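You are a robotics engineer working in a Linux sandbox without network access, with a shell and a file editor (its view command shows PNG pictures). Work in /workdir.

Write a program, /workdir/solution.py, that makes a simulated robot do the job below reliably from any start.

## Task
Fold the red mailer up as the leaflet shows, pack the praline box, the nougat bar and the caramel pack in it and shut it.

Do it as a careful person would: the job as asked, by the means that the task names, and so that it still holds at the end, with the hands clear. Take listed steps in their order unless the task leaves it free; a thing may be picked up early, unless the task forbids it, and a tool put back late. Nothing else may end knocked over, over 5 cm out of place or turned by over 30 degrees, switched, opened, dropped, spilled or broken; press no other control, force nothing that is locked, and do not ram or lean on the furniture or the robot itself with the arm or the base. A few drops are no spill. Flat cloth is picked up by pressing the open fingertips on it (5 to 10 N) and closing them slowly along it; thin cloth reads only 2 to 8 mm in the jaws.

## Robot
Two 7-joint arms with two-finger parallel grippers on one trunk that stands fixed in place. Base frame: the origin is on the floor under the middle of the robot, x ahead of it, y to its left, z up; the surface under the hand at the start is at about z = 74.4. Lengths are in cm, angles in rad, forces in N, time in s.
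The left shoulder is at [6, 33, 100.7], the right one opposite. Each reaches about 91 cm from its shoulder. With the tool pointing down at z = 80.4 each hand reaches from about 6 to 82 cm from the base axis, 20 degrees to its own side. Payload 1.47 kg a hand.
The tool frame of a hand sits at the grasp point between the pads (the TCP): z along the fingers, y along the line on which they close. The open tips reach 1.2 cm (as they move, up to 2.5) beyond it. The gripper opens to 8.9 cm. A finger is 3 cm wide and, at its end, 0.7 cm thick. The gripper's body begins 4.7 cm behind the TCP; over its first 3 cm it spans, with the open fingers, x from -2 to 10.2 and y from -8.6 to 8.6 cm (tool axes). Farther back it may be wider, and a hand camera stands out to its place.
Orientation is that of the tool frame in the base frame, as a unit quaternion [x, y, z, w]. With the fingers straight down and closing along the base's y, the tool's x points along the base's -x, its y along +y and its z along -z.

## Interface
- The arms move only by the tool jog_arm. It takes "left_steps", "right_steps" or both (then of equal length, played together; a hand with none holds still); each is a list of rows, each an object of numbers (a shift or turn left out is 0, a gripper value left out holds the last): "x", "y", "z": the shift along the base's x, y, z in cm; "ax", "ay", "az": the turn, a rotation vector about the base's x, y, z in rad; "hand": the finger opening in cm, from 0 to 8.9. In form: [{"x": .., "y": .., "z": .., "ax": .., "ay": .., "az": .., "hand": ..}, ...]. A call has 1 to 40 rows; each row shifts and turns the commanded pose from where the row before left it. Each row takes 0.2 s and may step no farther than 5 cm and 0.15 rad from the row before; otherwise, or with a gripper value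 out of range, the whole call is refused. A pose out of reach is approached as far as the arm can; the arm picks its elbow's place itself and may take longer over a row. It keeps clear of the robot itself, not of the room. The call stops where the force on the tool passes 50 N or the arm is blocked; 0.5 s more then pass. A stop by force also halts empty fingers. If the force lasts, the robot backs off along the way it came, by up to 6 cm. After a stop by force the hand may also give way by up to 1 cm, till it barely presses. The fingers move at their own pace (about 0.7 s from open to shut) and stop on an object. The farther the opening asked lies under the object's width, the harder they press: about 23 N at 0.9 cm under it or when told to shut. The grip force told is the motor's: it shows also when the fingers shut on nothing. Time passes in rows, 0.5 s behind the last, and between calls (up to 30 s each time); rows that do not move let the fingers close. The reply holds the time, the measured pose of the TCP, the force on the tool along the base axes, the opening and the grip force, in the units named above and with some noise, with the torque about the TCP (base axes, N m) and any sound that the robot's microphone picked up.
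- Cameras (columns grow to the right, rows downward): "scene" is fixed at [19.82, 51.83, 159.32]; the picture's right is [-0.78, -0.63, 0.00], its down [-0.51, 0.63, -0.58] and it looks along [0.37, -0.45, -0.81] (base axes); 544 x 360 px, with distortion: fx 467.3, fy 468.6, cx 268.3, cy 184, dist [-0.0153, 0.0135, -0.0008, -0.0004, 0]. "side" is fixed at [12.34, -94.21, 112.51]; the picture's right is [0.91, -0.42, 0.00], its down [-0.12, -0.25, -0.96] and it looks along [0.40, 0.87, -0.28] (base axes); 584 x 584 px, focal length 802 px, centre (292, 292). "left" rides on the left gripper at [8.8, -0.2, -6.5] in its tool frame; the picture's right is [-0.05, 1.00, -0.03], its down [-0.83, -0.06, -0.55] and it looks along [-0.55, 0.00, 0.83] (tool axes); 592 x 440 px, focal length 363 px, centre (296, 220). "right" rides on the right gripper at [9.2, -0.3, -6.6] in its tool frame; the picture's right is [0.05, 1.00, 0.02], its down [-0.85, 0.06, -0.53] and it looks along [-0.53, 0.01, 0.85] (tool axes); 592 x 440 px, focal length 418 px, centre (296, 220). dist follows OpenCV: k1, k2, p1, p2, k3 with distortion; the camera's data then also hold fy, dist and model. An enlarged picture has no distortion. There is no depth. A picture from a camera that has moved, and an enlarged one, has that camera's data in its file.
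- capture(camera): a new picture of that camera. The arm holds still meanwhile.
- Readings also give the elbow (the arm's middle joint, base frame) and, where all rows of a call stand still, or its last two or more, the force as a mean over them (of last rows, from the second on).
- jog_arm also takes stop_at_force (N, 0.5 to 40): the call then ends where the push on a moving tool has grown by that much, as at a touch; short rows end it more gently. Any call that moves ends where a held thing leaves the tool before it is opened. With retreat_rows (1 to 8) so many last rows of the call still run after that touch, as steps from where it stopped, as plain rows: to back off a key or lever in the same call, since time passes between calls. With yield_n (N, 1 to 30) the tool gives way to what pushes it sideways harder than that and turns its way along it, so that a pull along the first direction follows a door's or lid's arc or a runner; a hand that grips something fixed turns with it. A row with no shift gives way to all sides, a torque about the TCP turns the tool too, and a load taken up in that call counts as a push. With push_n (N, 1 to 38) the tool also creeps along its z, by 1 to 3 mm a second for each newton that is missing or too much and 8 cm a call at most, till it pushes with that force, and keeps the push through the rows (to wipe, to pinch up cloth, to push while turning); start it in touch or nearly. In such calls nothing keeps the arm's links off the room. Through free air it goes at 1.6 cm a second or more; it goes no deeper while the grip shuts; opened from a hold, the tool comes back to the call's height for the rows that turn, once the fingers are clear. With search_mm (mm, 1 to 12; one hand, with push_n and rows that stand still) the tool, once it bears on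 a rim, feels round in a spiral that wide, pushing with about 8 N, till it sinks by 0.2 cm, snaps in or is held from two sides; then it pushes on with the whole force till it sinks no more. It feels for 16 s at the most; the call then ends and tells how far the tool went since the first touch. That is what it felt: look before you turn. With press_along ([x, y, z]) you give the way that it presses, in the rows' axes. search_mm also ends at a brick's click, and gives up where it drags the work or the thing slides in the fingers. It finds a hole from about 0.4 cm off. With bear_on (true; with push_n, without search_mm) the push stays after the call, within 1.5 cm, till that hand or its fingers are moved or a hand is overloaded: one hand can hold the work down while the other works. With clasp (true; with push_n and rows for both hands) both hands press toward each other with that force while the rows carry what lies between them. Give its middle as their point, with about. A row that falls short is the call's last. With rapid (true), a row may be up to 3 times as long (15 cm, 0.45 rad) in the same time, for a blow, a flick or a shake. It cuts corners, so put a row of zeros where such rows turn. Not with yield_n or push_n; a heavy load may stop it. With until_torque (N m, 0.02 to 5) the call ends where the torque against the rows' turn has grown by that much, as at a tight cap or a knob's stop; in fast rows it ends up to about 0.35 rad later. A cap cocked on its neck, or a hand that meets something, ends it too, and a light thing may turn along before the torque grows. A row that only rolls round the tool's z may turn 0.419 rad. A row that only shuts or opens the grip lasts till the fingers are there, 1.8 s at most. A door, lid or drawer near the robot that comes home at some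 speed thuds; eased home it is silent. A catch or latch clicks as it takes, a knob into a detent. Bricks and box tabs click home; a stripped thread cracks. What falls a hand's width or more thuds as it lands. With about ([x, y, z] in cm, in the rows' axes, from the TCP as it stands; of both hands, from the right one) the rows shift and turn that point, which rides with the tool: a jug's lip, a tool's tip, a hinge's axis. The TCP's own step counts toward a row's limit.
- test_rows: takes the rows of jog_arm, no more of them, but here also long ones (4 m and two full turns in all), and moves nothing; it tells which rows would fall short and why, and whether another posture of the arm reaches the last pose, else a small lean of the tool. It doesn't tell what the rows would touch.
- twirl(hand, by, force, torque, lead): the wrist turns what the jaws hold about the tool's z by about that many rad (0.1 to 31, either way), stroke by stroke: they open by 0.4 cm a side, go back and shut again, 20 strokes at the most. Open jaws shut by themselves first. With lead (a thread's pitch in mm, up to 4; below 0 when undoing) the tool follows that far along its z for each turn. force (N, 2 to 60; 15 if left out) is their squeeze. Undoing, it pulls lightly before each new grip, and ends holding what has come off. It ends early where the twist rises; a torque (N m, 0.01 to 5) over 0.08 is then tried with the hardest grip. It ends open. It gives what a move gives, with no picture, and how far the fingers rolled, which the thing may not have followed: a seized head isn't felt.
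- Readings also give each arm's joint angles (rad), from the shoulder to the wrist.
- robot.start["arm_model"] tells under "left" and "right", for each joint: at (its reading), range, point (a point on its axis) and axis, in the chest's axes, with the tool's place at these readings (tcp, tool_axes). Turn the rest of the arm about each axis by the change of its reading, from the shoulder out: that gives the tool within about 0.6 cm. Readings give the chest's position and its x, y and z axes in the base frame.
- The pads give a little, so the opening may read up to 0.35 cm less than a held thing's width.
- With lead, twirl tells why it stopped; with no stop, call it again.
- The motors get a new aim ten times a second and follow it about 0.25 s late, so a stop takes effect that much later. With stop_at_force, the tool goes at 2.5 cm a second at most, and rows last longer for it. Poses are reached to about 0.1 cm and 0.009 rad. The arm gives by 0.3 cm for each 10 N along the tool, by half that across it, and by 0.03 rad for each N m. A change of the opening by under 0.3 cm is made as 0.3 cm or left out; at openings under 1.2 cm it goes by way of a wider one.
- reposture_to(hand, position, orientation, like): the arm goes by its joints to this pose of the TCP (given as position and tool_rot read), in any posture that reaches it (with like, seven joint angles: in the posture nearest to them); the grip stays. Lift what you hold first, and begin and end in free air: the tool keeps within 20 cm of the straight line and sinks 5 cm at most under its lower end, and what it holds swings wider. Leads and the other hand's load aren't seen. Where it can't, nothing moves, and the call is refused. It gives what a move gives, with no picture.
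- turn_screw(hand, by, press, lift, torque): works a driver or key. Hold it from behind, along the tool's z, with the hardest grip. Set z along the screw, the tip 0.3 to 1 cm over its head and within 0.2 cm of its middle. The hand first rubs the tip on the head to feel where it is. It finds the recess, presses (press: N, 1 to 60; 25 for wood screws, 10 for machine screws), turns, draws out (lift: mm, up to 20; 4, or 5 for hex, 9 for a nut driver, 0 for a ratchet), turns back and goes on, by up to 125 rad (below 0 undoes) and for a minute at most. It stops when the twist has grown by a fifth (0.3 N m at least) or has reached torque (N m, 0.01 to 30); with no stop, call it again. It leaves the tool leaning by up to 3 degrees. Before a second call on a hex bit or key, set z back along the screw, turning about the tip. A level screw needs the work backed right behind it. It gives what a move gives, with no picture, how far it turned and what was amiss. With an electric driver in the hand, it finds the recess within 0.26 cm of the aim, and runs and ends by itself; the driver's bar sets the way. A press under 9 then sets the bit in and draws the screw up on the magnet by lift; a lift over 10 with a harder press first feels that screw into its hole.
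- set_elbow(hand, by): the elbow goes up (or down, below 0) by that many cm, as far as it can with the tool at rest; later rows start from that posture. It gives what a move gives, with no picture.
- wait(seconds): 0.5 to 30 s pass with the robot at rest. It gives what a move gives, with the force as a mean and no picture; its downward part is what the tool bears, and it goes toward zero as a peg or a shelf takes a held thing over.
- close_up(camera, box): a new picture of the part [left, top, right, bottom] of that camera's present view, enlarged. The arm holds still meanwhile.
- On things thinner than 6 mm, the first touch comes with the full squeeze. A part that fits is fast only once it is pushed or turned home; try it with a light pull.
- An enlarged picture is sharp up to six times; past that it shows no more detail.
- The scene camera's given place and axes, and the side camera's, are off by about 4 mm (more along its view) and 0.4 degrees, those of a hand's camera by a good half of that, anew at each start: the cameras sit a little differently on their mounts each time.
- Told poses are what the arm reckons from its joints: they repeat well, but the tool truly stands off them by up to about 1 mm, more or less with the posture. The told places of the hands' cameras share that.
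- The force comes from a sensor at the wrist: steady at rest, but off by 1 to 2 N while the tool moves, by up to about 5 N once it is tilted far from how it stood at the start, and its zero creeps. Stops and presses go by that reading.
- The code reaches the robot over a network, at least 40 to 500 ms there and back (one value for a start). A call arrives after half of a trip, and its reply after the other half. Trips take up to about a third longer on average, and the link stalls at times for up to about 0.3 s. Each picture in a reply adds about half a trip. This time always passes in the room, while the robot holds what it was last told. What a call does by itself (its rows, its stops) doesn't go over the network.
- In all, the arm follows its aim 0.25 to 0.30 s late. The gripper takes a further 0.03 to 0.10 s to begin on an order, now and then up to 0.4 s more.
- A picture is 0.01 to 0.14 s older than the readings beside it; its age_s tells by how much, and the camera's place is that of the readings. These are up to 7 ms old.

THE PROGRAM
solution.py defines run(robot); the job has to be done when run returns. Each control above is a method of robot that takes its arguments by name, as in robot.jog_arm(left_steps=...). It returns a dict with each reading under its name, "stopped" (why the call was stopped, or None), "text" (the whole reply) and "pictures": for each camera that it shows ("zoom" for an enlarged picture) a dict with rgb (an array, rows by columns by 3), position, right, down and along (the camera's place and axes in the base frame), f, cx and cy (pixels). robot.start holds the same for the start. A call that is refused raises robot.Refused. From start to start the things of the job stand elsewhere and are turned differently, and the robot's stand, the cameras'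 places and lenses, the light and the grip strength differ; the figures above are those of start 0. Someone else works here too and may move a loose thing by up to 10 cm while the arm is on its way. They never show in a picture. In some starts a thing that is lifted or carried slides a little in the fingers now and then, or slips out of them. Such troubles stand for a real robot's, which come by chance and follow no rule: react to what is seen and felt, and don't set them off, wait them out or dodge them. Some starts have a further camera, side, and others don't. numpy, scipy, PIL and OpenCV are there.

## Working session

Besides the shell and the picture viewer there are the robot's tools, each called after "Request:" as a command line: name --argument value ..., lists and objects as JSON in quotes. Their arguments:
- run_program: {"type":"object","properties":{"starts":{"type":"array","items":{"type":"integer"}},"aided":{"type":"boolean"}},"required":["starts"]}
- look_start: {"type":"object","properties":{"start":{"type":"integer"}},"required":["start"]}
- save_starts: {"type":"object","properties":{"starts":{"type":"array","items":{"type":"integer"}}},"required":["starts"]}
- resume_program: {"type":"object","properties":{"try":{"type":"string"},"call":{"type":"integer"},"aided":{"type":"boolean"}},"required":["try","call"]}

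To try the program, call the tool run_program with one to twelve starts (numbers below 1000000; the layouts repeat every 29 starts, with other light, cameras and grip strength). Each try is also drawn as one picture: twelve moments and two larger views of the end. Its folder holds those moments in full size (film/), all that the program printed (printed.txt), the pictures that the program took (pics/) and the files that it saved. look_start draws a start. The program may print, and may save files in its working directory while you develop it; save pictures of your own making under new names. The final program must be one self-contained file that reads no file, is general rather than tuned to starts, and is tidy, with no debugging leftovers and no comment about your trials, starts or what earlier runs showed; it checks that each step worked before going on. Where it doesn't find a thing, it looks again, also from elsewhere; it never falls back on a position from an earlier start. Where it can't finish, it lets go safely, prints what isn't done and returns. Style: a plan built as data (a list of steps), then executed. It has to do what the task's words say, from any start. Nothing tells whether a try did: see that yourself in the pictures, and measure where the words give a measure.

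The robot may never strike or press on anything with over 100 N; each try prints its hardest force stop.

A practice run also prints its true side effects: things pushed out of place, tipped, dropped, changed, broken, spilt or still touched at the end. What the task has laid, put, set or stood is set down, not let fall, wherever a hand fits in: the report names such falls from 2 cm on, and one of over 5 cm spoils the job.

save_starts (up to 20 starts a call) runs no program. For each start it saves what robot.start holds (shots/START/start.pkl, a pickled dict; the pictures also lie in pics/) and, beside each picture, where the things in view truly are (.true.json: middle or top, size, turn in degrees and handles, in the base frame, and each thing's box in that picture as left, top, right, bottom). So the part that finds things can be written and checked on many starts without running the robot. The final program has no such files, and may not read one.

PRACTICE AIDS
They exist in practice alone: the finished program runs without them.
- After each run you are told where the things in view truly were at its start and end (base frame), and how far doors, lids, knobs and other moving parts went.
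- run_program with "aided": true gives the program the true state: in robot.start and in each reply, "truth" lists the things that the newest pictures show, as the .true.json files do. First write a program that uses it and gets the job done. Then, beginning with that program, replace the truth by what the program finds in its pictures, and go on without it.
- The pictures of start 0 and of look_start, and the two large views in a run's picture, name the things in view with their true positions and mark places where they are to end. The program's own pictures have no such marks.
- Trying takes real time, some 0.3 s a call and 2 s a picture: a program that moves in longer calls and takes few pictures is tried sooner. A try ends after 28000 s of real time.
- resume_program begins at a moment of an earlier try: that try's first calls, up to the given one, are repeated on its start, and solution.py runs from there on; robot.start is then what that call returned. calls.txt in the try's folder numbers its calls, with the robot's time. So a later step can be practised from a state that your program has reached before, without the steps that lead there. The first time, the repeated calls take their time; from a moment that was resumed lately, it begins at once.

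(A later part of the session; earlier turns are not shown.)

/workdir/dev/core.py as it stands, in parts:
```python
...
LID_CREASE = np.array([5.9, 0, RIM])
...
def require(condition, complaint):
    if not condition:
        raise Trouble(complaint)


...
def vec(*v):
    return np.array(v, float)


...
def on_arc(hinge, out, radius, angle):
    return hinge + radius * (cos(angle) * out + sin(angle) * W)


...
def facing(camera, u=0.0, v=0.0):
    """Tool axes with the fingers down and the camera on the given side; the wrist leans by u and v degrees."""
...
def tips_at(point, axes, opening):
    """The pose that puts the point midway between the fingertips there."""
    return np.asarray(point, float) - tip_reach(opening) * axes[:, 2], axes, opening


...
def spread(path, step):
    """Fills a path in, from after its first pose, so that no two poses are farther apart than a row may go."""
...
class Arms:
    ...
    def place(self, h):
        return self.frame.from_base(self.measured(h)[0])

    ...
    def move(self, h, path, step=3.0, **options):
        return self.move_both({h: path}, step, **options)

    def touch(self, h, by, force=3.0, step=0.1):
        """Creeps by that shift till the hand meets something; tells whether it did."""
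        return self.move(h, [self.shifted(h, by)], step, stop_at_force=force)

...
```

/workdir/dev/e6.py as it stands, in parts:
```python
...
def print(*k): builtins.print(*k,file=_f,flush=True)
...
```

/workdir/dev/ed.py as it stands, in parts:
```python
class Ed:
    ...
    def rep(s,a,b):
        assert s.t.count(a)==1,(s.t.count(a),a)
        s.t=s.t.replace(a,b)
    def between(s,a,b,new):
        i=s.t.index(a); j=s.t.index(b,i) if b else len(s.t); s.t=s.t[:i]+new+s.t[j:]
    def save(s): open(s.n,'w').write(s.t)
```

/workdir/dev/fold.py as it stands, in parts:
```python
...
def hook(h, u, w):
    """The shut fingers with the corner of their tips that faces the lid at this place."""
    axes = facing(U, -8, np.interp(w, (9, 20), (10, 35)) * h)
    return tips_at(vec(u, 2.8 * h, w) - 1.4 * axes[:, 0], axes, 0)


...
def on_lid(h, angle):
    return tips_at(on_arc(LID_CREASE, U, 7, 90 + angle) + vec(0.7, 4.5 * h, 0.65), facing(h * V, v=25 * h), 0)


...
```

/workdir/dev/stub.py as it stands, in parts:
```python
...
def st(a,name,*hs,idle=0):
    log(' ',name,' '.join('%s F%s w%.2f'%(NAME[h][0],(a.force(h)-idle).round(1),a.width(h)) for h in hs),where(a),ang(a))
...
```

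```bash
cd /workdir && cat dev/plan.py dev/stub.py dev/e8.py dev/mk dev/l dev/ed.py dev/mont.py; ls runs | tail -30
```

```text
# ---------------------------------------------------------------- the plan

PLAN = [
    ("find the flat mailer", find_blank, ()),
    ("bring it within reach", place_blank, ()),
    ("raise the front wall", raise_wall, (FRONT,)),
    ("raise the back wall", raise_wall, (BACK,)),
    ("fold the right back ear in", fold_ear, (RIGHT, BACK)),
    ("fold the right front ear in", fold_ear, (RIGHT, FRONT)),
    ("fold the left back ear in", fold_ear, (LEFT, BACK)),
    ("fold the left front ear in", fold_ear, (LEFT, FRONT)),
    ("raise the left side wall", raise_side, (LEFT, hold_base)),
    ("roll the left inner wall in", roll_side, (LEFT, hold_ears)),
    ("raise the right side wall", raise_side, (RIGHT, hold_floor)),
    ("roll the right inner wall in", roll_side, (RIGHT, hold_rim)),
    ("pack the praline box", pack, ("praline box", -U, 0.25, (12,))),
    ("pack the nougat bar", pack, ("nougat bar", -V, -1.1, (0, 10, -10, 20, -20))),
    ("pack the caramel pack", pack, ("caramel pack", -V, -1.1, (0, 10, -10, 20, -20))),
    ("fold the left wing in", fold_wing, (LEFT,)),
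    ("fold the right wing in", fold_wing, (RIGHT,)),
    ("shut the lid", shut_lid, (RIGHT,)),
]
import pickle,builtins,traceback
np.set_printoptions(precision=2,suppress=True,linewidth=200)
_f=open('log.txt','w')
def log(*k): builtins.print(*k,file=_f,flush=True)
HALF=[(-12.8,0),(-12.8,9),(-12.5,12),(-11.1,14.45),(-6.05,14.45),(-5.33,23.65),(5.33,23.65),(6.05,14.45),(21.6,14.1),(30.4,7.7)]
OUTLINE=np.array([(u,v*s,0) for u,v in HALF for s in(1,-1)])
MODEL={'left': {'at': [0.65956, -0.14137, 0.05306, 1.85598, 0.00716, 1.42576, -2.43107], 'range': [[-3.05433, 3.05433], [-2.02458, 2.05949], [-3.05433, 3.05433], [-0.05236, 3.15905], [-3.05433, 3.05433], [-1.65806, 3.10669], [-3.05433, 3.05433]], 'point': [[6.0, 33.0, 0.0], [6.0, 33.0, 0.0], [2.74, 35.53, 29.01], [6.67, 32.13, 29.75], [33.15, 9.24, 32.5], [33.15, 9.24, 32.5], [38.92, 4.27, 22.81]], 'axis': [[0.0, 0.0, -1.0], [0.6128, 0.7903, 0.0], [0.1114, -0.0864, -0.99], [0.6534, 0.7569, 0.0075], [-0.7498, 0.6459, 0.1434], [0.6527, 0.7576, 0.0004], [-0.0012, 0.0005, 1.0]], 'slides': [False, False, False, False, False, False, False], 'tcp': [38.94, 4.27, 7.83], 'tool_axes': [[-1.0, 0.0006, -0.0012], [0.0006, 1.0, -0.0005], [0.0012, -0.0005, -1.0]]}, 'right': {'at': [-1.13307, -0.60772, 0.67911, 2.18864, 0.36861, 1.45805, 2.54836], 'range': [[-3.05433, 3.05433], [-2.02458, 2.05949], [-3.05433, 3.05433], [-0.05236, 3.15905], [-3.05433, 3.05433], [-1.65806, 3.10669], [-3.05433, 3.05433]], 'point': [[6.0, -33.0, 0.0], [6.0, -33.0, 0.0], [-1.09, -17.85, 24.06], [3.32, -19.49, 26.39], [33.8, -36.6, 29.68], [33.8, -36.6, 29.68], [40.1, -40.84, 19.97]], 'axis': [[0.0, 0.0, 1.0], [0.9057, 0.4239, 0.0], [-0.242, 0.5171, 0.821], [0.4861, 0.7969, -0.3586], [0.8247, -0.5541, -0.1135], [0.5577, 0.8301, -0.0007], [-0.0012, 0.0, -1.0]], 'slides':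 [False, False, False, False, False, False, False], 'tcp': [40.08, -40.84, 4.99], 'tool_axes': [[-1.0, -0.0017, 0.0012], [-0.0017, 1.0, 0.0], [-0.0012, 0.0, -1.0]]}}
def _T(a):
    a.seen.update({t['name']:t for t in a.reply.get('truth',[])})
    return {t['name']:t for t in a.reply.get('truth',[])}
def ang(a):
    T={''.join(w[0] for w in n.split()[2:]).upper():t['now'] for n,t in _T(a).items() if 'now' in t and 'mailer' in n}
    return ' '.join('%s=%.0f'%(n,T[n]) for n in sorted(T) if abs(T[n])>2.6 and (abs(T[n]-90)>4.6 or n in('L','TF','LLW','RLW')))
def where(a):
    m=_T(a).get('red mailer')
    if not m: return ''
    return '%s %.0f/%.0f'%(a.frame.from_base(m['centre']).round(1),(m['yaw']+90-a.frame.yaw+90)%180-90,m['tilt'])
def st(a,name,*hs,idle=0):
    log(' ',name,' '.join('%s F%s w%.2f'%(NAME[h][0],(a.force(h)-idle).round(1),a.width(h)) for h in hs),where(a),ang(a))
class Spy:
    def __init__(s,r): s.r=r; s.start={'arm_model':MODEL,**r.start}; s.Refused=r.Refused; s.n=0
    def __getattr__(s,k):
        def f(**w):
            rep=getattr(s.r,k)(**w); s.n+=1
            extra=[l[:260] for l in rep['text'].split('\n') if not l.startswith(('t:','left_','right_','chest','left joints','right joints')) and 'as much as was asked' not in l]
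            if extra and k!='capture': log('   !',s.n,k,extra)
            return rep
        return f
class Job(Arms):
    def __init__(s,robot):
        super().__init__(Spy(robot),Frame((48,12,74.2),0)); s.holds={}; s.raised=set(); s.pile=CARD; s.seen={}; s.pics=[]; s.step=''; _T(s)
    def joints(s,h): return s.reply[NAME[h]+'_joint angles']
    def view(s,h):
        r=s.robot.capture(camera=NAME[h]); p=dict(r['pictures'][NAME[h]]); s.reply={**s.reply,'truth':r.get('truth',[])}; _T(s)
        s.pics.append(dict(pic=p,h=h,step=s.step,raised=set(s.raised),truth=dict(s.seen),frame=(s.frame.origin,s.frame.yaw),tool=s.measured(h),width=s.width(h),carry=s.carrying))
    def spot_blank(s,h):
        s.view(h); m=s.seen['red mailer']; s.frame=Frame((*m['centre'][:2],m['foot_top_z'][0]),m['yaw']%180-90); return True
    def calibrate(s,views): pass
    def look(s,h):
        s.view(h); m=s.seen['red mailer']; st(s,'look'); old=s.frame
        s.frame=Frame((*m['centre'][:2],old.origin[2]),m['yaw']%180-90); return np.linalg.norm(s.frame.origin-old.origin)
def find_sweet(job,h,name):
    def get():
        t=job.seen[name]; c=job.frame.from_base(t['centre'])*(1,1,0); l,w,_=t['size']; ax=heading(t['yaw']-job.frame.yaw)
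        if l<w: l,w,ax=w,l,np.cross(W,ax)
        log('  item',c,l,w,t['yaw']); return c,ax,l,w
    hover(job,h,job.frame.from_base((48,-20,0)),55); job.view(h)
    hover(job,h,get()[0],30); job.view(h)
    return get()
def snap(job,*cams):
    for c in cams or ('scene',):
        p=job.robot.capture(camera=c); job.reply={**job.reply,'truth':p.get('truth',[])}; p=p['pictures'][c]
        if c in('left','right'): continue
        d=job.frame.to_base((0,0,6))-p['position']; z=d@p['along']; x=p['cx']+p['f']*(d@p['right'])/z; y=p['cy']+p['f']*(d@p['down'])/z; r=p['f']*17/z
        job.robot.close_up(camera=c,box=[int(max(0,x-r)),int(max(0,y-r*.75)),int(min(p['rgb'].shape[1],x+r)),int(min(p['rgb'].shape[0],y+r*.75))])
def resumed(robot,z):
    job=Job(robot); job.reply={**job.reply,'truth':robot.capture(camera='scene')['truth']}; _T(job)
    m=job.seen['red mailer']; job.frame=Frame((*m['centre'][:2],z),m['yaw']%180-90); return job
def run(robot): execute(Job(robot),PLAN)
def execute(job,plan):
    robot=job.robot
    try:
        for what,step,args in plan:
            job.step=what; log('==',what,job.robot.n,round(job.reply['t']))
            for attempt in range(3):
                try: step(job,*args); break
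                except Trouble as e:
                    st(job,'TROUBLE %s'%e,LEFT,RIGHT); builtins.print(what,str(e)[:70])
                    if step is not pack or attempt==2: raise
                    job.carrying=False; job.grip(RIGHT,7)
        builtins.print('done',where(job),ang(job))
    except Exception as e:
        builtins.print('STOP',job.step,repr(e)[:200]); log('' if isinstance(e,Trouble) else traceback.format_exc()[-900:],job.joints(1),job.joints(-1))
        for c in('side','scene'):
            try: robot.capture(camera=c)
            except Exception: pass
    pickle.dump(job.pics,open('pics.pkl','wb'))
def ang(a):
    T={''.join(w[0] for w in n.split()[2:]).upper():t['now'] for n,t in _T(a).items() if 'now' in t and 'mailer' in n}
    return ' '.join('%s=%.1f'%(n,T[n]) for n in KEYS if n in T)
def run(robot):
    global KEYS
    if robot.start['t']>900:
        KEYS=['L','TF']
        job=resumed(robot,74.53); job.holds={LEFT:hold_wall}
        execute(job,PLAN[-1:])
    else:
        KEYS='FW BW LOW LWT LIW LFE LBE'.split()
        job=resumed(robot,74.37); job.holds={}; h=LEFT
        job.bear_down(-h,6)
        job.travel(h, *roll_and_rock(h)); job.move(h, roll_stroke(h), 1); st(job, 'rolled', h); job.grip(h, 1.0)
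        job.push(h,job.shifted(h),14); st(job,'p',h)
        job.rise(-h); st(job,'free',h); lean=0
        for angle, force in ((0, 14), (0, 14), (0,20),(5, 12), (5, 20), (5, 26), (5, 32), (5, 38), (8, 38)):
            if not job.clicks:
                job.push(h, rocked(h, job.shifted(h), angle - lean), force); st(job, 'press %d %.2f' % (angle, job.place(h)[2]), h); lean = angle
        snap(job,'left')
#!/bin/bash
cd /workdir/dev; cat core.py fold.py plan.py stub.py $1 > ../solution.py
#!/bin/bash
cd /workdir; n=${1:-$(ls runs | tail -1 | cut -c1-3)}; for d in runs/${n}*; do echo "#### $d"; grep -v -E "row [23] .*left the tool;|way 0.30 |  (bite|level|top|taken|drawn|look|item) " $d/log.txt | sed -E 's/\[ ?-?0\.[0-2]? +-?0\.[0-2]? +0\.[12]\] -?[01]\/0//; s/the commanded.*//' | cut -c1-150; done
class Ed:
    def __init__(s,n): s.n='/workdir/dev/%s.py'%n; s.t=open(s.n).read()
    def rep(s,a,b):
        assert s.t.count(a)==1,(s.t.count(a),a)
        s.t=s.t.replace(a,b)
    def between(s,a,b,new):
        i=s.t.index(a); j=s.t.index(b,i) if b else len(s.t); s.t=s.t[:i]+new+s.t[j:]
    def save(s): open(s.n,'w').write(s.t)
import sys,glob,os
from PIL import Image,ImageDraw
run=sorted(glob.glob('/workdir/runs/%s*'%sys.argv[1]))[-1] if sys.argv[1]!='-' else sorted(glob.glob('/workdir/runs/*'))[-1]
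pat=sys.argv[2] if len(sys.argv)>2 else ''
fs=[f for f in sorted(glob.glob(run+'/pics/*%s*.png'%pat)) if '/000_' not in f]
if len(sys.argv)>3: fs=eval('fs[%s]'%sys.argv[3])
w=int(sys.argv[4]) if len(sys.argv)>4 else 400
nc=min(len(fs),max(1,1600//w)); nr=(len(fs)+nc-1)//nc
ims=[Image.open(f).convert('RGB') for f in fs]; ims=[i.resize((w,int(w*i.height/i.width))) for i in ims]
h=min(w,max(i.height for i in ims))
M=Image.new('RGB',(nc*w,nr*h))
for k,(f,i) in enumerate(zip(fs,ims)):
    i=i.point(lambda v:int(255*(v/255)**.75)); ImageDraw.Draw(i).text((3,3),os.path.basename(f),fill='yellow'); M.paste(i,(k%nc*w,k//nc*h))
M.save('/tmp/m.png')
049_start0
049_start12
049_start4
049_start9
050_start9
051_start9
052_start9
053_start9
054_start0
054_start1
054_start10
054_start12
054_start2
054_start3
054_start4
054_start7
055_start8
056_start0
056_start1
056_start10
056_start12
056_start4
056_start7
057_start1
058_start0
059_start1
060_start0
061_start1
062_start0
063_start1
```

```bash
cd /workdir && dev/l 063; ls runs/063_start1 runs/063_start1/pics runs/063_start1/film; cat runs/045*/printed.txt | tail -40 | cut -c1-170; ls runs/045*
```

```text
#### runs/063_start1
== shut the lid 0 997
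  down r F[0.1 0.4 1.7] w0.00  L=82.5 TF=3.2
  bend [-8.5  8.4] r F[-0.3  0.3  1.6] w0.00  L=85.7 TF=3.2
  bend [-8.8  7.4] r F[ 0.6 -0.7  1.7] w0.00  L=88.1 TF=4.7
  bend [-9.2  6.5] r F[ 1.5 -0.9  6.4] w0.00  L=87.8 TF=12.2
  bend [-9.5  5.6] r F[0.4 0.2 7.2] w0.00  L=87.4 TF=25.1
  bend [-9.5  4.4] r F[-0.8  0.4  5.9] w0.00  L=87.2 TF=38.3
  bend [-9.5  3.3] r F[-1.8 -0.3  7. ] w0.00  L=86.8 TF=47.0
  bend [-9.5  2.2] r F[-2.5 -0.1  1.1] w0.00  L=86.6 TF=50.7
  bend [-9.5  1. ] r F[-2.9 -0.7  1.3] w0.00  L=86.8 TF=49.4
  bend [-8.8  1.1] r F[-4.4  0.   0.2] w0.00  L=86.7 TF=55.1
  bend [-8.   1.2] r F[-3.9 -1.4  0.5] w0.00  L=84.6 TF=65.6
  bend [-7.4  1.8] r F[-2.9 -1.4  0.4] w0.00  L=80.0 TF=76.2
  bend [-6.7  2.4] r F[-2.7 -1.   0.5] w0.00  L=75.5 TF=84.7
  bend [-6.7  3.5] r F[-2.4 -1.4  0.5] w0.00  L=70.1 TF=88.1
  bend [-6.6  4.6] r F[-2.6 -0.4  0.6] w0.00  L=64.6 TF=89.1
  bend [-6.6  5.8] r F[-1.8 -1.1  0.8] w0.00  L=59.5 TF=90.4
  bend [-6.5  6.9] r F[-1.6 -0.5  1.1] w0.00  L=54.6 TF=89.2
  bend [-6.5  8. ] r F[-2.  -0.9  1. ] w0.00  L=49.9 TF=85.8
  bend [-5.6  8. ] r F[-2.4  0.   1. ] w0.00  L=46.6 TF=95.3
  bend [-4.7  8. ] r F[-2.5  0.4  1. ] w0.00  L=43.7 TF=102.8
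  horn r F[-2.7  0.7 14.3] w0.00  L=43.2 TF=100.0
  in l F[ 0.6 -0.5  2.9] w0.00  L=41.7 TF=100.4
  home 0.45 l F[-0.   0.8  3. ] w0.00 [ 1.1 -0.1  0.2] 7/0 L=86.6 TF=46.1
runs/063_start1:
calls.txt
film
film.png
log.txt
pics
pics.pkl
printed.txt
solution.py

runs/063_start1/film:
00_996s.png
01_996s.png
02_997s.png
03_997s.png
04_997s.png
05_1050s.png
06_1050s.png
07_1106s.png
08_1106s.png
09_1106s.png
10_1106s.png
11_1106s.png

runs/063_start1/pics:
508_scene.json
508_scene.png
523_right.json
523_right.png
568_right.json
568_right.png
569_left.json
569_left.png
wall r F[ 0.6 -0.9  0.3] w0.96 [0.  0.  0.1] 0/0 
40 l F[1.  1.6 0.4] w0.00 [-0.2 -0.   0.1] 1/0 L=8 LLW=19
90 l F[-0.2  2.2  1.2] w0.00 [-0.1 -0.   0.1] 0/0 L=6 LLW=88
182 l F[-2.3  1.5  1.4] w0.00 [0.1 0.  0.1] -1/0 L=-4 LLW=169
rest  [0.  0.  0.1] 0/0 LLW=101
wall l F[-0.3  1.6  0.6] w0.96 [0.  0.  0.1] 0/0 LLW=101
rest r F[ 1.1 -0.8 -0.2] w2.96 [ 0.1 -0.1  0.1] 0/0 LLW=101
40 r F[ 2.8 -1.8 -0.6] w0.00 [-0.1 -0.1  0.2] -1/0 LLW=101 RLW=19
90 r F[ 1.7 -2.2  0.2] w0.00 [0.  0.  0.1] -1/0 LLW=101 RLW=86
182 r F[-0.5 -1.6  0.3] w0.00 [0.2 0.  0.1] 0/0 L=-5 LLW=101 RLW=166
rest  [0.1 0.  0.1] 0/0 LLW=101 RLW=100
rest l F[0.4 0.2 0.4] w2.96 [0.1 0.  0.1] 0/0 LLW=101 RLW=100
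rim l F[-3.8  1.2 24. ] w6.24 [0.1 0.  0.1] 0/0 LLW=101 RLW=100
down r F[ 1.2 -0.9  1.1] w0.00 [0.1 0.  0.1] 0/0 L=84 LLW=101 RLW=100 TF=4
(-8.9, 5) r F[ 0.1 -1.1  9.4] w0.00 [0.1 0.  0.1] 0/0 L=87 LLW=101 RLW=99 TF=32
(-8.9, 1.4) r F[-11.   -0.6  20.5] w0.00 [0.1 0.  0.1] 0/0 L=86 LLW=101 RLW=99 TF=60
(-7.4, 1.4) r F[-3.4 -1.1  0.1] w0.00 [ 0.6 -0.1  0.1] 2/0 L=84 LLW=101 RLW=99 TF=70
(-7.4, 7.9) r F[-2.3 -0.7  0.6] w0.00 [ 0.6 -0.1  0.1] 2/0 L=57 LLW=101 RLW=99 TF=75
(-4.8, 7.9) r F[-2.4  0.4  0.5] w0.00 [ 0.6 -0.1  0.1] 2/0 L=48 LLW=101 RLW=99 TF=101
horn r F[-0.7 -1.5 14. ] w0.00 [ 0.6 -0.1  0.1] 2/0 L=51 LLW=101 RLW=99 TF=103
in l F[-0.4 -0.2  2.8] w0.00 [ 0.6 -0.1  0.1] 2/0 L=66 LLW=101 RLW=99 TF=104
in l F[-1.4  0.2  1.7] w0.00 [ 0.6 -0.1  0.1] 3/0 L=87 LLW=101 RLW=99 TF=93
88 l F[-2.   0.8  2.6] w0.00 [ 0.6 -0.1  0.1] 3/0 L=88 LLW=101 RLW=99 TF=92
90 l F[-1.6  0.5  2.1] w0.00 [ 0.6 -0.1  0.1] 3/0 L=90 LLW=101 RLW=99 TF=89
92 l F[-2.9  0.4  4.8] w0.00 [ 0.6 -0.1  0.1] 2/0 L=92 LLW=101 RLW=99 TF=88
94 l F[-4.5  0.9  8.8] w0.00 [ 0.6 -0.1  0.1] 2/0 L=92 LLW=101 RLW=99 TF=88
off l F[-1.5  0.4  1. ] w0.00 [ 0.6 -0.1  0.1] 2/0 L=92 LLW=101 RLW=99 TF=88
end  [ 0.6 -0.1  0.1] 2/0 L=92 LLW=101 RLW=99
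calls.txt
film
film.png
pics
printed.txt
solution.py
```

```bash
cd /workdir && tail -22 runs/063_start1/calls.txt | cut -c1-260; ls dev/old; grep -n "def shut_lid" -A45 dev/old/*.py | tail -70 | cut -c1-190
```

```text
489 1063.2 s jog_arm
490 1065.4 s jog_arm
491 1066.6 s jog_arm
492 1067.8 s jog_arm
493 1068.7 s jog_arm
494 1071.1 s jog_arm
495 1073.0 s reposture_to
496 1074.2 s jog_arm
497 1076.0 s jog_arm
498 1078.0 s jog_arm
499 1080.6 s jog_arm
500 1082.2 s jog_arm
501 1084.2 s reposture_to
502 1085.6 s jog_arm
503 1088.6 s jog_arm
504 1090.2 s jog_arm
505 1100.8 s wait
506 1103.2 s jog_arm
507 1104.5 s reposture_to
508 1105.9 s jog_arm
509 1105.9 s capture
510 1106.0 s capture
core.py
core2.py
dbg.py
fold.py
fold2.py
dev/old/fold.py:230:def shut_lid(a, h):
dev/old/fold.py-231-    """Lays the lid down, bends the tuck over the front wall, lifts it over the rim and lowers it behind the wall."""
dev/old/fold.py-232-    axes = facing(U, -10, 10 * h)
dev/old/fold.py-233-    hinge = vec(5.9, 2.8 * h, 7.05)
dev/old/fold.py-234-
dev/old/fold.py-235-    def side_at(u, _, z):
dev/old/fold.py-236-        return tips_at((u - 1.4, hinge[1], z), axes, 0)
dev/old/fold.py-237-    a.go_round(h, side_at(11, 0, 22.5), 29)
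dev/old/fold.py-238-    a.move(h, [side_at(*on_arc(hinge + vec(2.8, 0, 0.4), U, r, t)) for r, t in np.linspace((15.5, 85), (17.2, 177), 20)], 1.5, stop_at_force=6) and 1/0; st(a, 'down', h);
dev/old/fold.py-239-    for u, z in ((-9.2, 5), (-9.0, 2.0), (-7.4, 2.6), (-7.2, 7.9), (-4.7, 7.9)):
dev/old/fold.py-240-        a.move(h, [side_at(u, 0, z)], 0.5); st(a, str((u, z)), h); snap(a)
dev/old/fold.py-241-    a.touch(h, -1.5 * W, 3, 0.1)
dev/old/fold.py-242-    a.bear_down(h, 15); st(a, 'horn', h)
dev/old/fold.py-243-    b = -h
dev/old/fold.py-244-    tool = facing(b * V, v=25 * b)
dev/old/fold.py-245-    def on_lid(t):
dev/old/fold.py-246-        return tips_at(on_arc(vec(5.9, 4.5 * b, 7.05), U, 7, 90 + t) + vec(0.7, 0, 0.65), tool, 0)
dev/old/fold.py-247-    a.travel(b, on_lid(35), 16)
dev/old/fold.py-248-    a.move(b, [on_lid(t) for t in np.linspace(35, 66, 8)], 0.5); st(a, 'in', b); snap(a)
dev/old/fold.py-249-    a.move(h, [a.shifted(h, vec(0, 0, 1.2)), a.shifted(h, vec(-3, 0, 3))], 0.5); park(a, h, 16)
dev/old/fold.py-250-    a.move(b, [on_lid(t) for t in np.linspace(66, 86, 8)], 0.5); st(a, 'in', b); snap(a)
dev/old/fold.py-251-    for t in (88, 90, 92, 94):
dev/old/fold.py-252-        a.move(b, [on_lid(t)], 0.5); st(a, str(t), b)
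dev/old/fold.py-253-    snap(a)
dev/old/fold.py-254-    a.move(b, [a.shifted(b, 6 * W)], 1); st(a, 'off', b)
--
dev/old/fold2.py:391:def shut_lid(job, h):
dev/old/fold2.py-392-    """Lays the lid down, bends the tuck over the front wall, lifts it over the rim and lets it slide down behind."""
dev/old/fold2.py-393-    hold(job, -h, hold_rim)
dev/old/fold2.py-394-    crease = vec(5.9, 0, RIM)
dev/old/fold2.py-395-
dev/old/fold2.py-396-    def finger(u, _, w):
dev/old/fold2.py-397-        return tips_at((u - 1.4, 2.8 * h, w), facing(U, -10, 10 * h), 0)
dev/old/fold2.py-398-
dev/old/fold2.py-399-    def on_lid(angle):
dev/old/fold2.py-400-        return tips_at(on_arc(crease, U, 7, 90 + angle) + vec(0.7, -4.5 * h, 0.65), facing(-h * V, v=-25 * h), 0)
dev/old/fold2.py-401-
dev/old/fold2.py-402-    job.travel(h, finger(11, 0, 22.5), 29)
dev/old/fold2.py-403-    arc = [finger(*on_arc(crease + vec(2.8, 0, 0.4), U, *at)) for at in np.linspace((15.5, 85), (16.3, 140), 12)]
dev/old/fold2.py-404-    require(not job.move(h, arc + [finger(-6.5, 0, 15.5), finger(-8.2, 0, 9)], 1.5, stop_at_force=6),
dev/old/fold2.py-405-            "a wing catches on the rim")
dev/old/fold2.py-406-    st(job, 'down', h)
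dev/old/fold2.py-407-    for u, w in ((-9.2, 5), (-9.0, 2.0), (-7.4, 2.6), (-7.2, 7.9), (-4.7, 7.9)):
dev/old/fold2.py-408-        require(not job.move(h, [finger(u, 0, w)], 0.5, stop_at_force=25), "the tuck does not bend")
dev/old/fold2.py-409-        st(job, str((u, w)), h)
dev/old/fold2.py-410-    require(job.touch(h, -1.5 * W), "the front wall is not under the finger")
dev/old/fold2.py-411-    job.bear_down(h, 15)
dev/old/fold2.py-412-    st(job, 'horn', h)
dev/old/fold2.py-413-    del job.holds[-h]
dev/old/fold2.py-414-    job.travel(-h, on_lid(35), 16)
dev/old/fold2.py-415-    job.move(-h, [on_lid(t) for t in np.linspace(35, 66, 8)], 0.5, stop_at_force=8)
dev/old/fold2.py-416-    st(job, 'in', -h)
dev/old/fold2.py-417-    job.move(h, [job.shifted(h, vec(0, 0, 1.2)), job.shifted(h, vec(-3, 0, 3))], 0.5)
dev/old/fold2.py-418-    park(job, h)
dev/old/fold2.py-419-    require(not job.move(-h, [on_lid(t) for t in np.linspace(66, 86, 6)], 0.5, stop_at_force=12), "the lid sticks")
dev/old/fold2.py-420-    job.touch(-h, -0.9 * W, 6)
dev/old/fold2.py-421-    st(job, 'home %.2f' % (job.place(-h)[2] - on_lid(90)[0][2]), -h)
dev/old/fold2.py-422-    job.wait(10)
dev/old/fold2.py-423-    park(job, -h)
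dev/old/fold2.py-424-    job.look(h)
dev/old/fold2.py-425-    job.look(-h)
dev/old/fold2.py-426-
```

```bash
cd /workdir && cat runs/063_start1/log.txt | tail -8 | cut -c1-300; sed -n 480,500p runs/063_start1/calls.txt
```

```text
  bend [-5.6  8. ] r F[-2.4  0.   1. ] w0.00 [0.1 0.  0.2] 0/0 L=46.6 TF=95.3
  bend [-4.7  8. ] r F[-2.5  0.4  1. ] w0.00 [0.1 0.  0.2] 0/0 L=43.7 TF=102.8
  horn r F[-2.7  0.7 14.3] w0.00 [0.1 0.  0.2] 0/0 L=43.2 TF=100.0
   ! 42 jog_arm ['stopped in row 3 (left hand): the held thing left the tool; the commanded pose is now the measured one']
  in l F[ 0.6 -0.5  2.9] w0.00 [0.1 0.  0.2] 0/0 L=41.7 TF=100.4
  home 0.45 l F[-0.   0.8  3. ] w0.00 [ 1.1 -0.1  0.2] 7/0 L=86.6 TF=46.1
  look  [ 1.1 -0.1  0.2] 7/0 L=54.0 TF=46.2
  look  [0.  0.  0.2] 0/0 L=54.0 TF=46.2
480 1052.3 s jog_arm
481 1053.5 s jog_arm
482 1054.7 s jog_arm
483 1055.9 s jog_arm
484 1057.1 s jog_arm
485 1058.3 s jog_arm
486 1059.6 s jog_arm
487 1060.8 s jog_arm
488 1062.0 s jog_arm
489 1063.2 s jog_arm
490 1065.4 s jog_arm
491 1066.6 s jog_arm
492 1067.8 s jog_arm
493 1068.7 s jog_arm
494 1071.1 s jog_arm
495 1073.0 s reposture_to
496 1074.2 s jog_arm
497 1076.0 s jog_arm
498 1078.0 s jog_arm
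499 1080.6 s jog_arm
500 1082.2 s jog_arm
```

View /workdir/runs/063_start1/film.png

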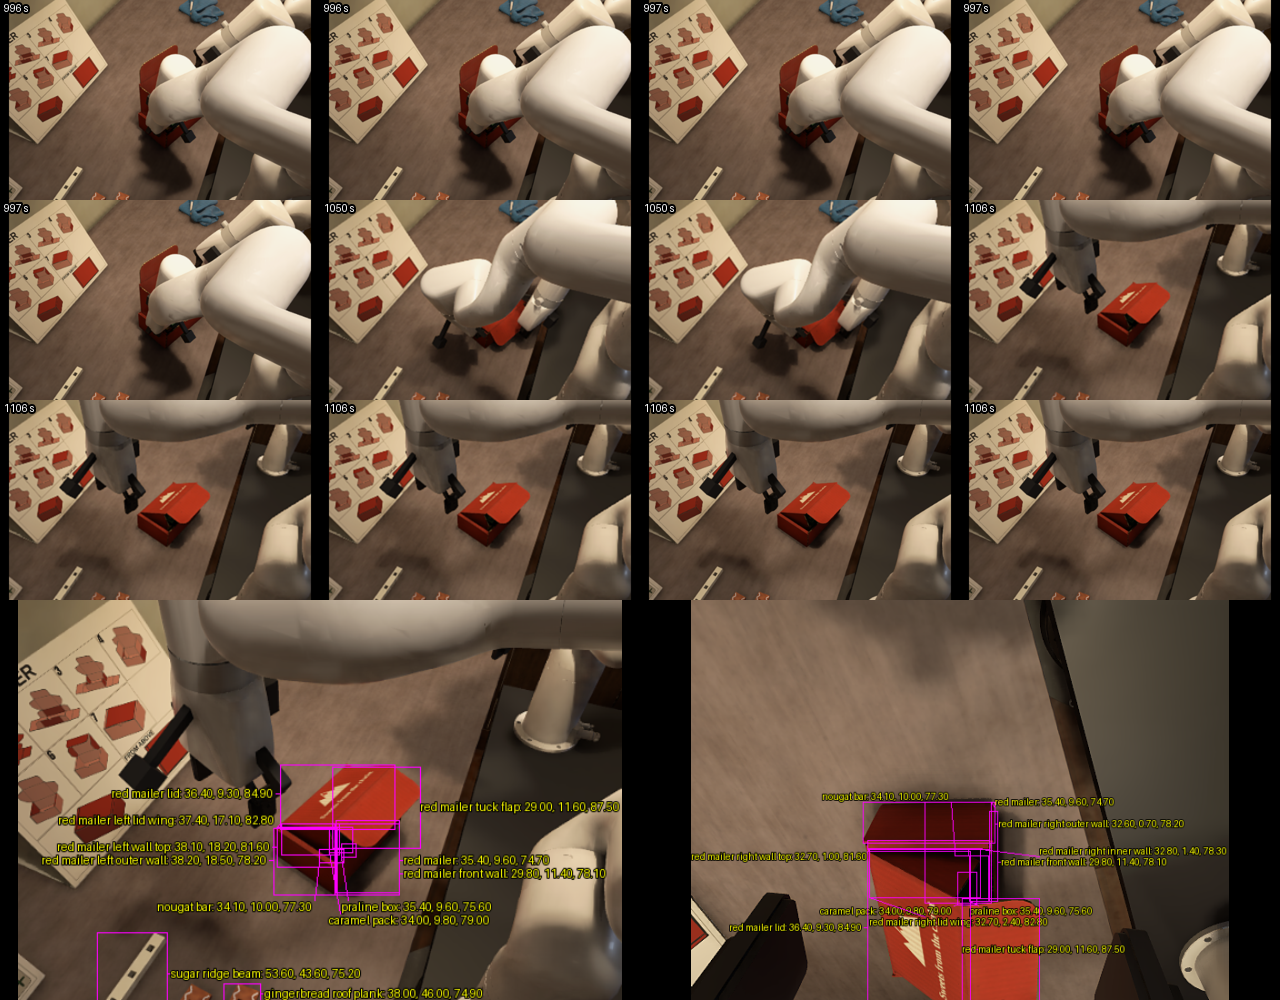

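```bash
cd /workdir && cat > /tmp/p.py <<'EOF'
import sys; sys.path.insert(0,'/workdir/dev')
from ed import Ed
e=Ed('fold')
e.between('def hook(','def on_lid','''def hook(h, u, w, lean=-8):
    """The shut fingers with the corner of their tips that faces the lid at this place."""
    axes = facing(U, lean, np.interp(w, (9, 20), (10, 35)) * h)
    return tips_at(vec(u, 2.8 * h, w) - 1.4 * axes[:, 0], axes, 0)


def lid_strokes(h):
    """Laying the lid down; then bending the tuck over the front wall and lifting it over the rim."""
    arc = [hook(h, *on_arc(LID_CREASE + vec(2.8, 0, 0.6), U, *at)[::2]) for at in np.linspace((15.5, 85), (16.3, 140), 7)]
    bend = (-9.5, 5.6, -8), (-9.5, 1.3, -4), (-8, 1.4, 0), (-6.9, 2.4, 0), (-6.8, 5, 5), (-6.6, 8, 9), (-4.8, 8, 9)
    return [hook(h, 11, 26), hook(h, 11, 22.7), *arc, hook(h, -6.5, 15.7), hook(h, -8.2, 9.3)], [hook(h, *at) for at in bend]


''')
e.rep('''    job.move(-h, [on_lid(-h, t) for t in np.linspace(35, 66, 8)], 0.5, stop_at_force=8)
''','''    st(job, 'over', -h, h)
    require(not job.move(-h, [on_lid(-h, t) for t in np.linspace(35, 68, 8)], 0.6, stop_at_force=15), "the tuck sticks")
''')
e.rep("np.linspace(66, 86, 6)","np.linspace(68, 86, 6)")
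e.save()
EOF
python3 /tmp/p.py && dev/mk e8.py
```

```text
(no output)
```

Request:
resume_program --try "056_start1" --call 450 --aided true

```text
start 1: the program ran to its end; ended at 1079 s after 51 calls; force stops 0; side effects: sweets box front is still touched; sweets box lid is still touched; sweets box flap is still touched; picture: runs/064_start1/film.png
truly, at the start (base frame, cm): red mailer middle [34.1, 10.9, 74.7], turned -120.0 degrees; praline box middle [35.2, -31.4, 75.3], turned 97.0 degrees; red mailer inside top [34.4, 10.7, 74.8], turned -120.0 degrees; nougat bar middle [24.6, -20.0, 75.4], turned 69.0 degrees; caramel pack middle [48.3, -24.3, 75.3], turned 127.0 degrees; red mailer back wall middle [42.2, 6.2, 74.7], turned to -0.0 degrees (shut 90.0, open 0.0); red mailer left back ear middle [47.9, 16.3, 74.7], turned to 0.0 degrees (shut 90.0, open 0.0); red mailer lid middle [50.1, 1.5, 74.7], turned to -0.0 degrees (shut 90.0, open 0.0); red mailer left lid wing middle [55.5, 10.8, 74.7], turned to 0.0 degrees (shut 90.0, open 0.0); red mailer left outer wall middle [40.6, 21.9, 74.7], turned to -0.0 degrees (shut 90.0, open 0.0); red mailer right lid wing middle [44.6, -7.8, 74.7], turned to 0.0 degrees (shut 90.0, open 0.0); red mailer left wall top middle [42.5, 25.2, 74.7], turned to 0.0 degrees (shut 90.0, open 0.0); red mailer right back ear middle [36.1, -3.8, 74.7], turned to 0.0 degrees (shut 90.0, open 0.0); red mailer left inner wall middle [44.4, 28.4, 74.7], turned to 0.0 degrees (shut 90.0, open 0.0); red mailer tuck flap middle [57.7, -3.0, 74.7], turned to -0.0 degrees (shut 90.0, open 0.0); red mailer front wall middle [26.1, 15.6, 74.7], turned to 0.0 degrees (shut 90.0, open 0.0)
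truly, at the end (base frame, cm): red mailer middle [34.8, 10.1, 74.7], turned -112.0 degrees; praline box middle [34.9, 10.0, 75.6], turned 158.0 degrees; nougat bar middle [33.7, 10.5, 77.3], turned 68.0 degrees; caramel pack middle [33.5, 10.4, 79.0], turned 68.0 degrees; red mailer tuck flap middle [30.9, 11.7, 85.1], turned to 103.7 degrees (shut 90.0, open 0.0); red mailer left lid wing middle [37.8, 17.2, 82.7], turned to 100.6 degrees (shut 90.0, open 0.0); red mailer lid middle [36.2, 9.5, 84.8], turned to 59.1 degrees (shut 90.0, open 0.0); red mailer front wall middle [29.2, 12.3, 78.1], turned to 88.9 degrees (shut 90.0, open 0.0); red mailer left wall top middle [38.2, 18.4, 81.6], turned to 85.6 degrees (shut 90.0, open 0.0); red mailer right outer wall middle [31.3, 1.4, 78.2], turned to 89.6 degrees (shut 90.0, open 0.0); red mailer left inner wall middle [38.0, 18.1, 78.2], turned to 93.8 degrees (shut 90.0, open 0.0); red mailer left outer wall middle [38.3, 18.7, 78.2], turned to 89.6 degrees (shut 90.0, open 0.0); red mailer left front ear middle [35.1, 19.7, 78.1], turned to 89.5 degrees (shut 90.0, open 0.0); red mailer back wall middle [40.4, 7.8, 78.2], turned to 86.5 degrees (shut 90.0, open 0.0); gingerbread roof plank middle [38.0, 46.0, 74.9], turned 1.0 degrees; gingerbread roof plank middle [31.8, 46.1, 74.9], turned -3.0 degrees
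truly, parts that move: red mailer back wall turns from 90 (shut) to 0 (open) degrees: -0 at the start, -0 to 89.3 on the way, 86.5 at the end; red mailer left back ear turns from 90 (shut) to 0 (open) degrees: 0 at the start, 0 to 89.9 on the way, 89.5 at the end; red mailer lid turns from 90 (shut) to 0 (open) degrees: -0 at the start, -1.4 to 88.1 on the way, 59.1 at the end; red mailer left lid wing turns from 90 (shut) to 0 (open) degrees: 0 at the start, 0 to 100.7 on the way, 100.6 at the end; red mailer left outer wall turns from 90 (shut) to 0 (open) degrees: -0 at the start, -0 to 90.3 on the way, 89.6 at the end; red mailer right lid wing turns from 90 (shut) to 0 (open) degrees: 0 at the start, 0 to 100.9 on the way, 100.7 at the end; red mailer left wall top turns from 90 (shut) to 0 (open) degrees: 0 at the start, 0 to 86.8 on the way, 85.6 at the end; red mailer right back ear turns from 90 (shut) to 0 (open) degrees: 0 at the start, 0 to 0 on the way, 0 at the end
shut the lid the tuck sticks
STOP shut the lid Trouble('the tuck sticks')
```

```bash
cd /workdir && dev/l; ls runs/064_start1/pics; tail -5 runs/064_start1/calls.txt
```

```text
#### runs/064_start1
== shut the lid 0 997
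  down r F[ 0.1 -0.6  1.3] w0.00  L=82.5 TF=3.2
  bend [-8.5  8.4] r F[ 0.3 -0.6  1.7] w0.00  L=85.6 TF=3.2
  bend [-8.8  7.4] r F[-0.1  0.1  2.2] w0.00  L=88.1 TF=4.8
  bend [-9.2  6.5] r F[ 1.4 -0.8  6.5] w0.00  L=87.8 TF=12.6
  bend [-9.5  5.6] r F[0.4 1.  5.8] w0.00  L=87.5 TF=25.3
  bend [-9.5  4.5] r F[-0.8  0.5  5.7] w0.00  L=87.2 TF=37.8
  bend [-9.5  3.4] r F[-1.9 -0.7  7.3] w0.00  L=86.8 TF=47.2
  bend [-9.5  2.4] r F[-3.1 -0.3  1.6] w0.00  L=86.5 TF=52.2
  bend [-9.5  1.3] r F[-2.5  0.3  1.4] w0.00  L=86.7 TF=50.9
  bend [-8.7  1.3] r F[-4.3 -0.4  0.2] w0.00  L=86.5 TF=56.5
  bend [-8.   1.4] r F[-3.6 -1.5  0.4] w0.00  L=84.5 TF=67.6
  bend [-7.5  1.9] r F[-2.9 -1.1  0.2] w0.00  L=80.9 TF=76.3
  bend [-6.9  2.4] r F[-2.9 -0.7  0.9] w0.00  L=77.3 TF=83.4
  bend [-6.9  3.3] r F[-2.5 -1.5  0.2] w0.00  L=73.2 TF=86.7
  bend [-6.8  4.1] r F[-2.6 -0.1  0.4] w0.00  L=68.5 TF=89.7
  bend [-6.8  5. ] r F[-2.2 -1.1  0.6] w0.00  L=64.1 TF=91.6
  bend [-6.7  6. ] r F[-2.2 -0.5  0.4] w0.00  L=59.4 TF=93.1
  bend [-6.7  7. ] r F[-2.6 -0.3  0.5] w0.00  L=55.3 TF=92.8
  bend [-6.6  8. ] r F[-2.2 -1.   0.4] w0.00  L=51.0 TF=92.5
  bend [-5.7  8. ] r F[-2.5  0.1  0.8] w0.00  L=48.5 TF=100.7
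  bend [-4.8  8. ] r F[-2.7  0.8  0.6] w0.00  L=46.2 TF=109.4
  horn r F[-2.2 -0.7 12.9] w0.00  L=53.8 TF=105.8
  over l F[-0.2  0.1  0.9] w0.00 r F[-3.6 -1.8 14.1] w0.00  L=53.8 TF=105.8
  TROUBLE the tuck sticks l F[1.1 0.3 1.6] w0.00 r F[-4.8 -2.6 15.6] w0.00 [0.4 0.2 0.2] 2/0 L=59.1 TF=103.7
 [0.318, -0.201, -0.016, 2.532, 0.55, 0.929, 1.093] [0.19, 0.192, 0.871, 2.351, 0.03, 0.501, 1.421]
508_scene.json
508_scene.png
523_right.json
523_right.png
558_side.json
558_side.png
559_scene.json
559_scene.png
497 1074.0 s jog_arm
498 1075.8 s jog_arm
499 1078.3 s jog_arm
500 1078.4 s capture
501 1078.5 s capture
```

```bash
cd /workdir && python3 -c "
from PIL import Image
a=Image.open('runs/064_start1/pics/558_side.png'); print(a.size)
import json,numpy as np
j=json.load(open('runs/064_start1/pics/558_side.json')); print(j.keys())
d=np.array([33,11,82])-j['position']; z=d@j['along']; x=j['cx']+j['f']*(d@j['right'])/z; y=j['cy']+j['f']*(d@j['down'])/z
a.crop((x-90,y-90,x+90,y+70)).resize((900,800),Image.BICUBIC).point(lambda v:int(255*(v/255)**.6)).save('/tmp/m.png')
"; tail -4 runs/064_start1/log.txt
```

```text
(584, 584)
dict_keys(['position', 'right', 'down', 'along', 'f', 'cx', 'cy', 'age_s'])
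   ! 43 jog_arm ['stopped in row 3 (left hand): the held thing left the tool; the commanded pose is now the measured one']
  over l F[-0.2  0.1  0.9] w0.00 r F[-3.6 -1.8 14.1] w0.00 [ 0.2 -0.   0.2] 1/0 L=53.8 TF=105.8
  TROUBLE the tuck sticks l F[1.1 0.3 1.6] w0.00 r F[-4.8 -2.6 15.6] w0.00 [0.4 0.2 0.2] 2/0 L=59.1 TF=103.7
 [0.318, -0.201, -0.016, 2.532, 0.55, 0.929, 1.093] [0.19, 0.192, 0.871, 2.351, 0.03, 0.501, 1.421]
```

View /tmp/m.png

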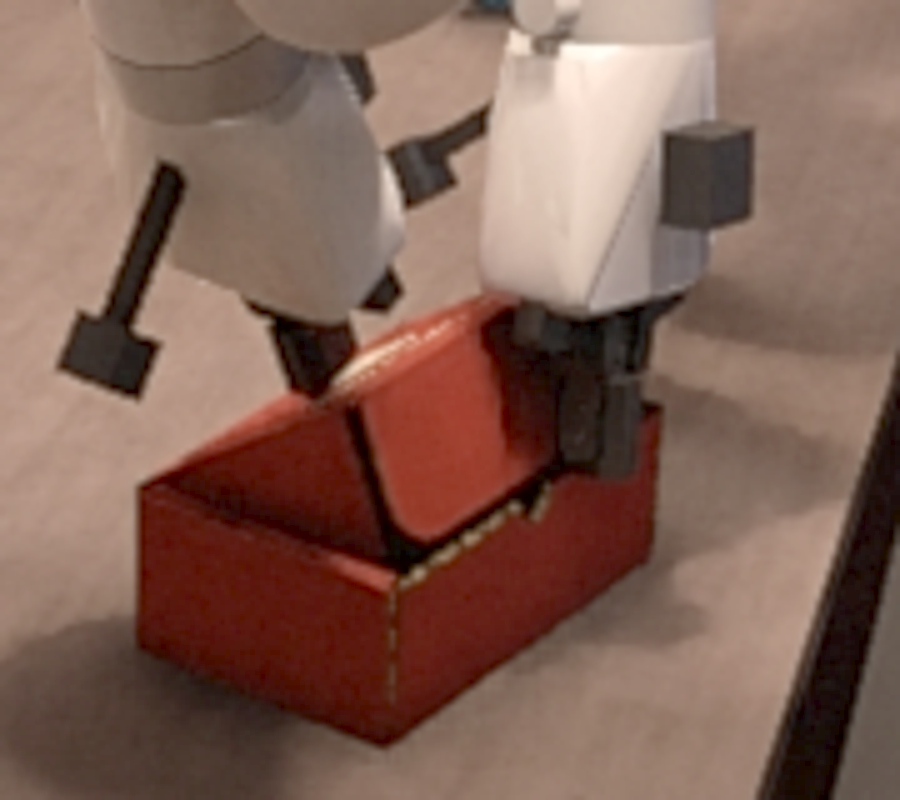

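```bash
cd /workdir && cat > /tmp/p.py <<'EOF'
import sys; sys.path.insert(0,'/workdir/dev')
from ed import Ed
e=Ed('fold')
e.rep("(-4.8, 8, 9)","(-4.3, 8, 9)")
e.between("    for pose in spread(lay[-1:] + bend, 1.3):","    require(job.touch(h, -1.5 * W), \"the front","""    require(not job.move(h, bend, 0.4, stop_at_force=25), "the tuck does not bend")
    st(job, 'bent %s' % job.place(h), h)
""")
e.rep("st(job, 'horn', h)","st(job, 'horn %s' % job.place(h), h)")
e.rep("st(job, 'over', -h, h)","st(job, 'over %s' % job.place(h), -h, h)")
e.rep("st(job, 'in', -h)","st(job, 'in %s' % job.place(h), -h, h)")
e.save()
EOF
python3 /tmp/p.py && dev/mk e8.py
```

```text
(no output)
```

Request:
resume_program --try "056_start1" --call 450 --aided true

```text
start 1: the program ran to its end; ended at 1058 s after 25 calls; force stops 0; side effects: sweets box flap is still touched; picture: runs/065_start1/film.png
truly, at the start (base frame, cm): red mailer middle [34.1, 10.9, 74.7], turned -120.0 degrees; praline box middle [35.2, -31.4, 75.3], turned 97.0 degrees; red mailer inside top [34.4, 10.7, 74.8], turned -120.0 degrees; nougat bar middle [24.6, -20.0, 75.4], turned 69.0 degrees; caramel pack middle [48.3, -24.3, 75.3], turned 127.0 degrees; red mailer back wall middle [42.2, 6.2, 74.7], turned to -0.0 degrees (shut 90.0, open 0.0); red mailer left back ear middle [47.9, 16.3, 74.7], turned to 0.0 degrees (shut 90.0, open 0.0); red mailer lid middle [50.1, 1.5, 74.7], turned to -0.0 degrees (shut 90.0, open 0.0); red mailer left lid wing middle [55.5, 10.8, 74.7], turned to 0.0 degrees (shut 90.0, open 0.0); red mailer left outer wall middle [40.6, 21.9, 74.7], turned to -0.0 degrees (shut 90.0, open 0.0); red mailer right lid wing middle [44.6, -7.8, 74.7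], turned to 0.0 degrees (shut 90.0, open 0.0); red mailer left wall top middle [42.5, 25.2, 74.7], turned to 0.0 degrees (shut 90.0, open 0.0); red mailer right back ear middle [36.1, -3.8, 74.7], turned to 0.0 degrees (shut 90.0, open 0.0); red mailer left inner wall middle [44.4, 28.4, 74.7], turned to 0.0 degrees (shut 90.0, open 0.0); red mailer tuck flap middle [57.7, -3.0, 74.7], turned to -0.0 degrees (shut 90.0, open 0.0); red mailer front wall middle [26.1, 15.6, 74.7], turned to 0.0 degrees (shut 90.0, open 0.0)
truly, at the end (base frame, cm): red mailer middle [39.8, 6.9, 74.7], turned -106.0 degrees; nougat bar middle [37.8, 7.6, 77.3], turned 73.0 degrees; caramel pack middle [37.7, 7.5, 79.0], turned 73.0 degrees; red mailer left front ear middle [39.3, 16.5, 78.0], turned to 89.7 degrees (shut 90.0, open 0.0); red mailer tuck flap middle [33.6, 8.8, 87.4], turned to 47.5 degrees (shut 90.0, open 0.0); red mailer left wall top middle [42.4, 15.6, 81.6], turned to 85.2 degrees (shut 90.0, open 0.0); red mailer left outer wall middle [42.4, 15.9, 78.2], turned to 89.6 degrees (shut 90.0, open 0.0); red mailer left inner wall middle [42.2, 15.2, 78.3], turned to 94.2 degrees (shut 90.0, open 0.0); red mailer left lid wing middle [41.8, 14.4, 82.8], turned to 100.3 degrees (shut 90.0, open 0.0); red mailer front wall middle [34.2, 8.6, 78.1], turned to 90.7 degrees (shut 90.0, open 0.0); red mailer lid middle [41.0, 6.6, 84.8], turned to 56.2 degrees (shut 90.0, open 0.0); red mailer right inner wall middle [37.4, -1.4, 78.3], turned to 95.2 degrees (shut 90.0, open 0.0); red mailer back wall middle [45.5, 5.3, 78.2], turned to 89.5 degrees (shut 90.0, open 0.0); gingerbread roof plank middle [38.0, 46.0, 74.9], turned 1.0 degrees; gingerbread roof plank middle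 [31.8, 46.1, 74.9], turned -3.0 degrees; sugar ridge beam middle [53.6, 43.6, 75.2], turned -3.0 degrees
truly, parts that move: red mailer back wall turns from 90 (shut) to 0 (open) degrees: -0 at the start, -0 to 89.5 on the way, 89.5 at the end; red mailer left back ear turns from 90 (shut) to 0 (open) degrees: 0 at the start, 0 to 90.1 on the way, 89.5 at the end; red mailer lid turns from 90 (shut) to 0 (open) degrees: -0 at the start, -1.4 to 82.2 on the way, 56.2 at the end; red mailer left lid wing turns from 90 (shut) to 0 (open) degrees: 0 at the start, 0 to 100.7 on the way, 100.3 at the end; red mailer left outer wall turns from 90 (shut) to 0 (open) degrees: -0 at the start, -0 to 90.3 on the way, 89.6 at the end; red mailer right lid wing turns from 90 (shut) to 0 (open) degrees: 0 at the start, 0 to 100.9 on the way, 100.4 at the end; red mailer left wall top turns from 90 (shut) to 0 (open) degrees: 0 at the start, 0 to 86.8 on the way, 85.2 at the end; red mailer right back ear turns from 90 (shut) to 0 (open) degrees: 0 at the start, 0 to 0 on the way, 0 at the end
shut the lid the front wall is not under the finger
STOP shut the lid Trouble('the front wall is not under the finger')
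```

```bash
cd /workdir && dev/l
```

```text
#### runs/065_start1
== shut the lid 0 997
  down r F[ 0.3 -0.2  1.4] w0.00  L=82.2 TF=3.2
   ! 20 jog_arm ['stopped in row 38 (left hand): the held thing left the tool; 
  bent [-5.34 -3.33 10.58] r F[-0.8 -0.   0.5] w0.00 [ 5.5 -0.6  0.2] 8/0 L=51.2 TF=45.1
  TROUBLE the front wall is not under the finger l F[-0.2  0.1  0.7] w4.88 r F[-1.1 -0.4  0.9] w0.00 [ 6.1 -0.7  0.2] 8/0 L=56.2 TF=47.5
 [0.173, -0.044, 0.021, 2.627, 0.578, 0.737, 0.878] [0.162, 0.218, 0.871, 2.342, 0.019, 0.506, 1.4]
```

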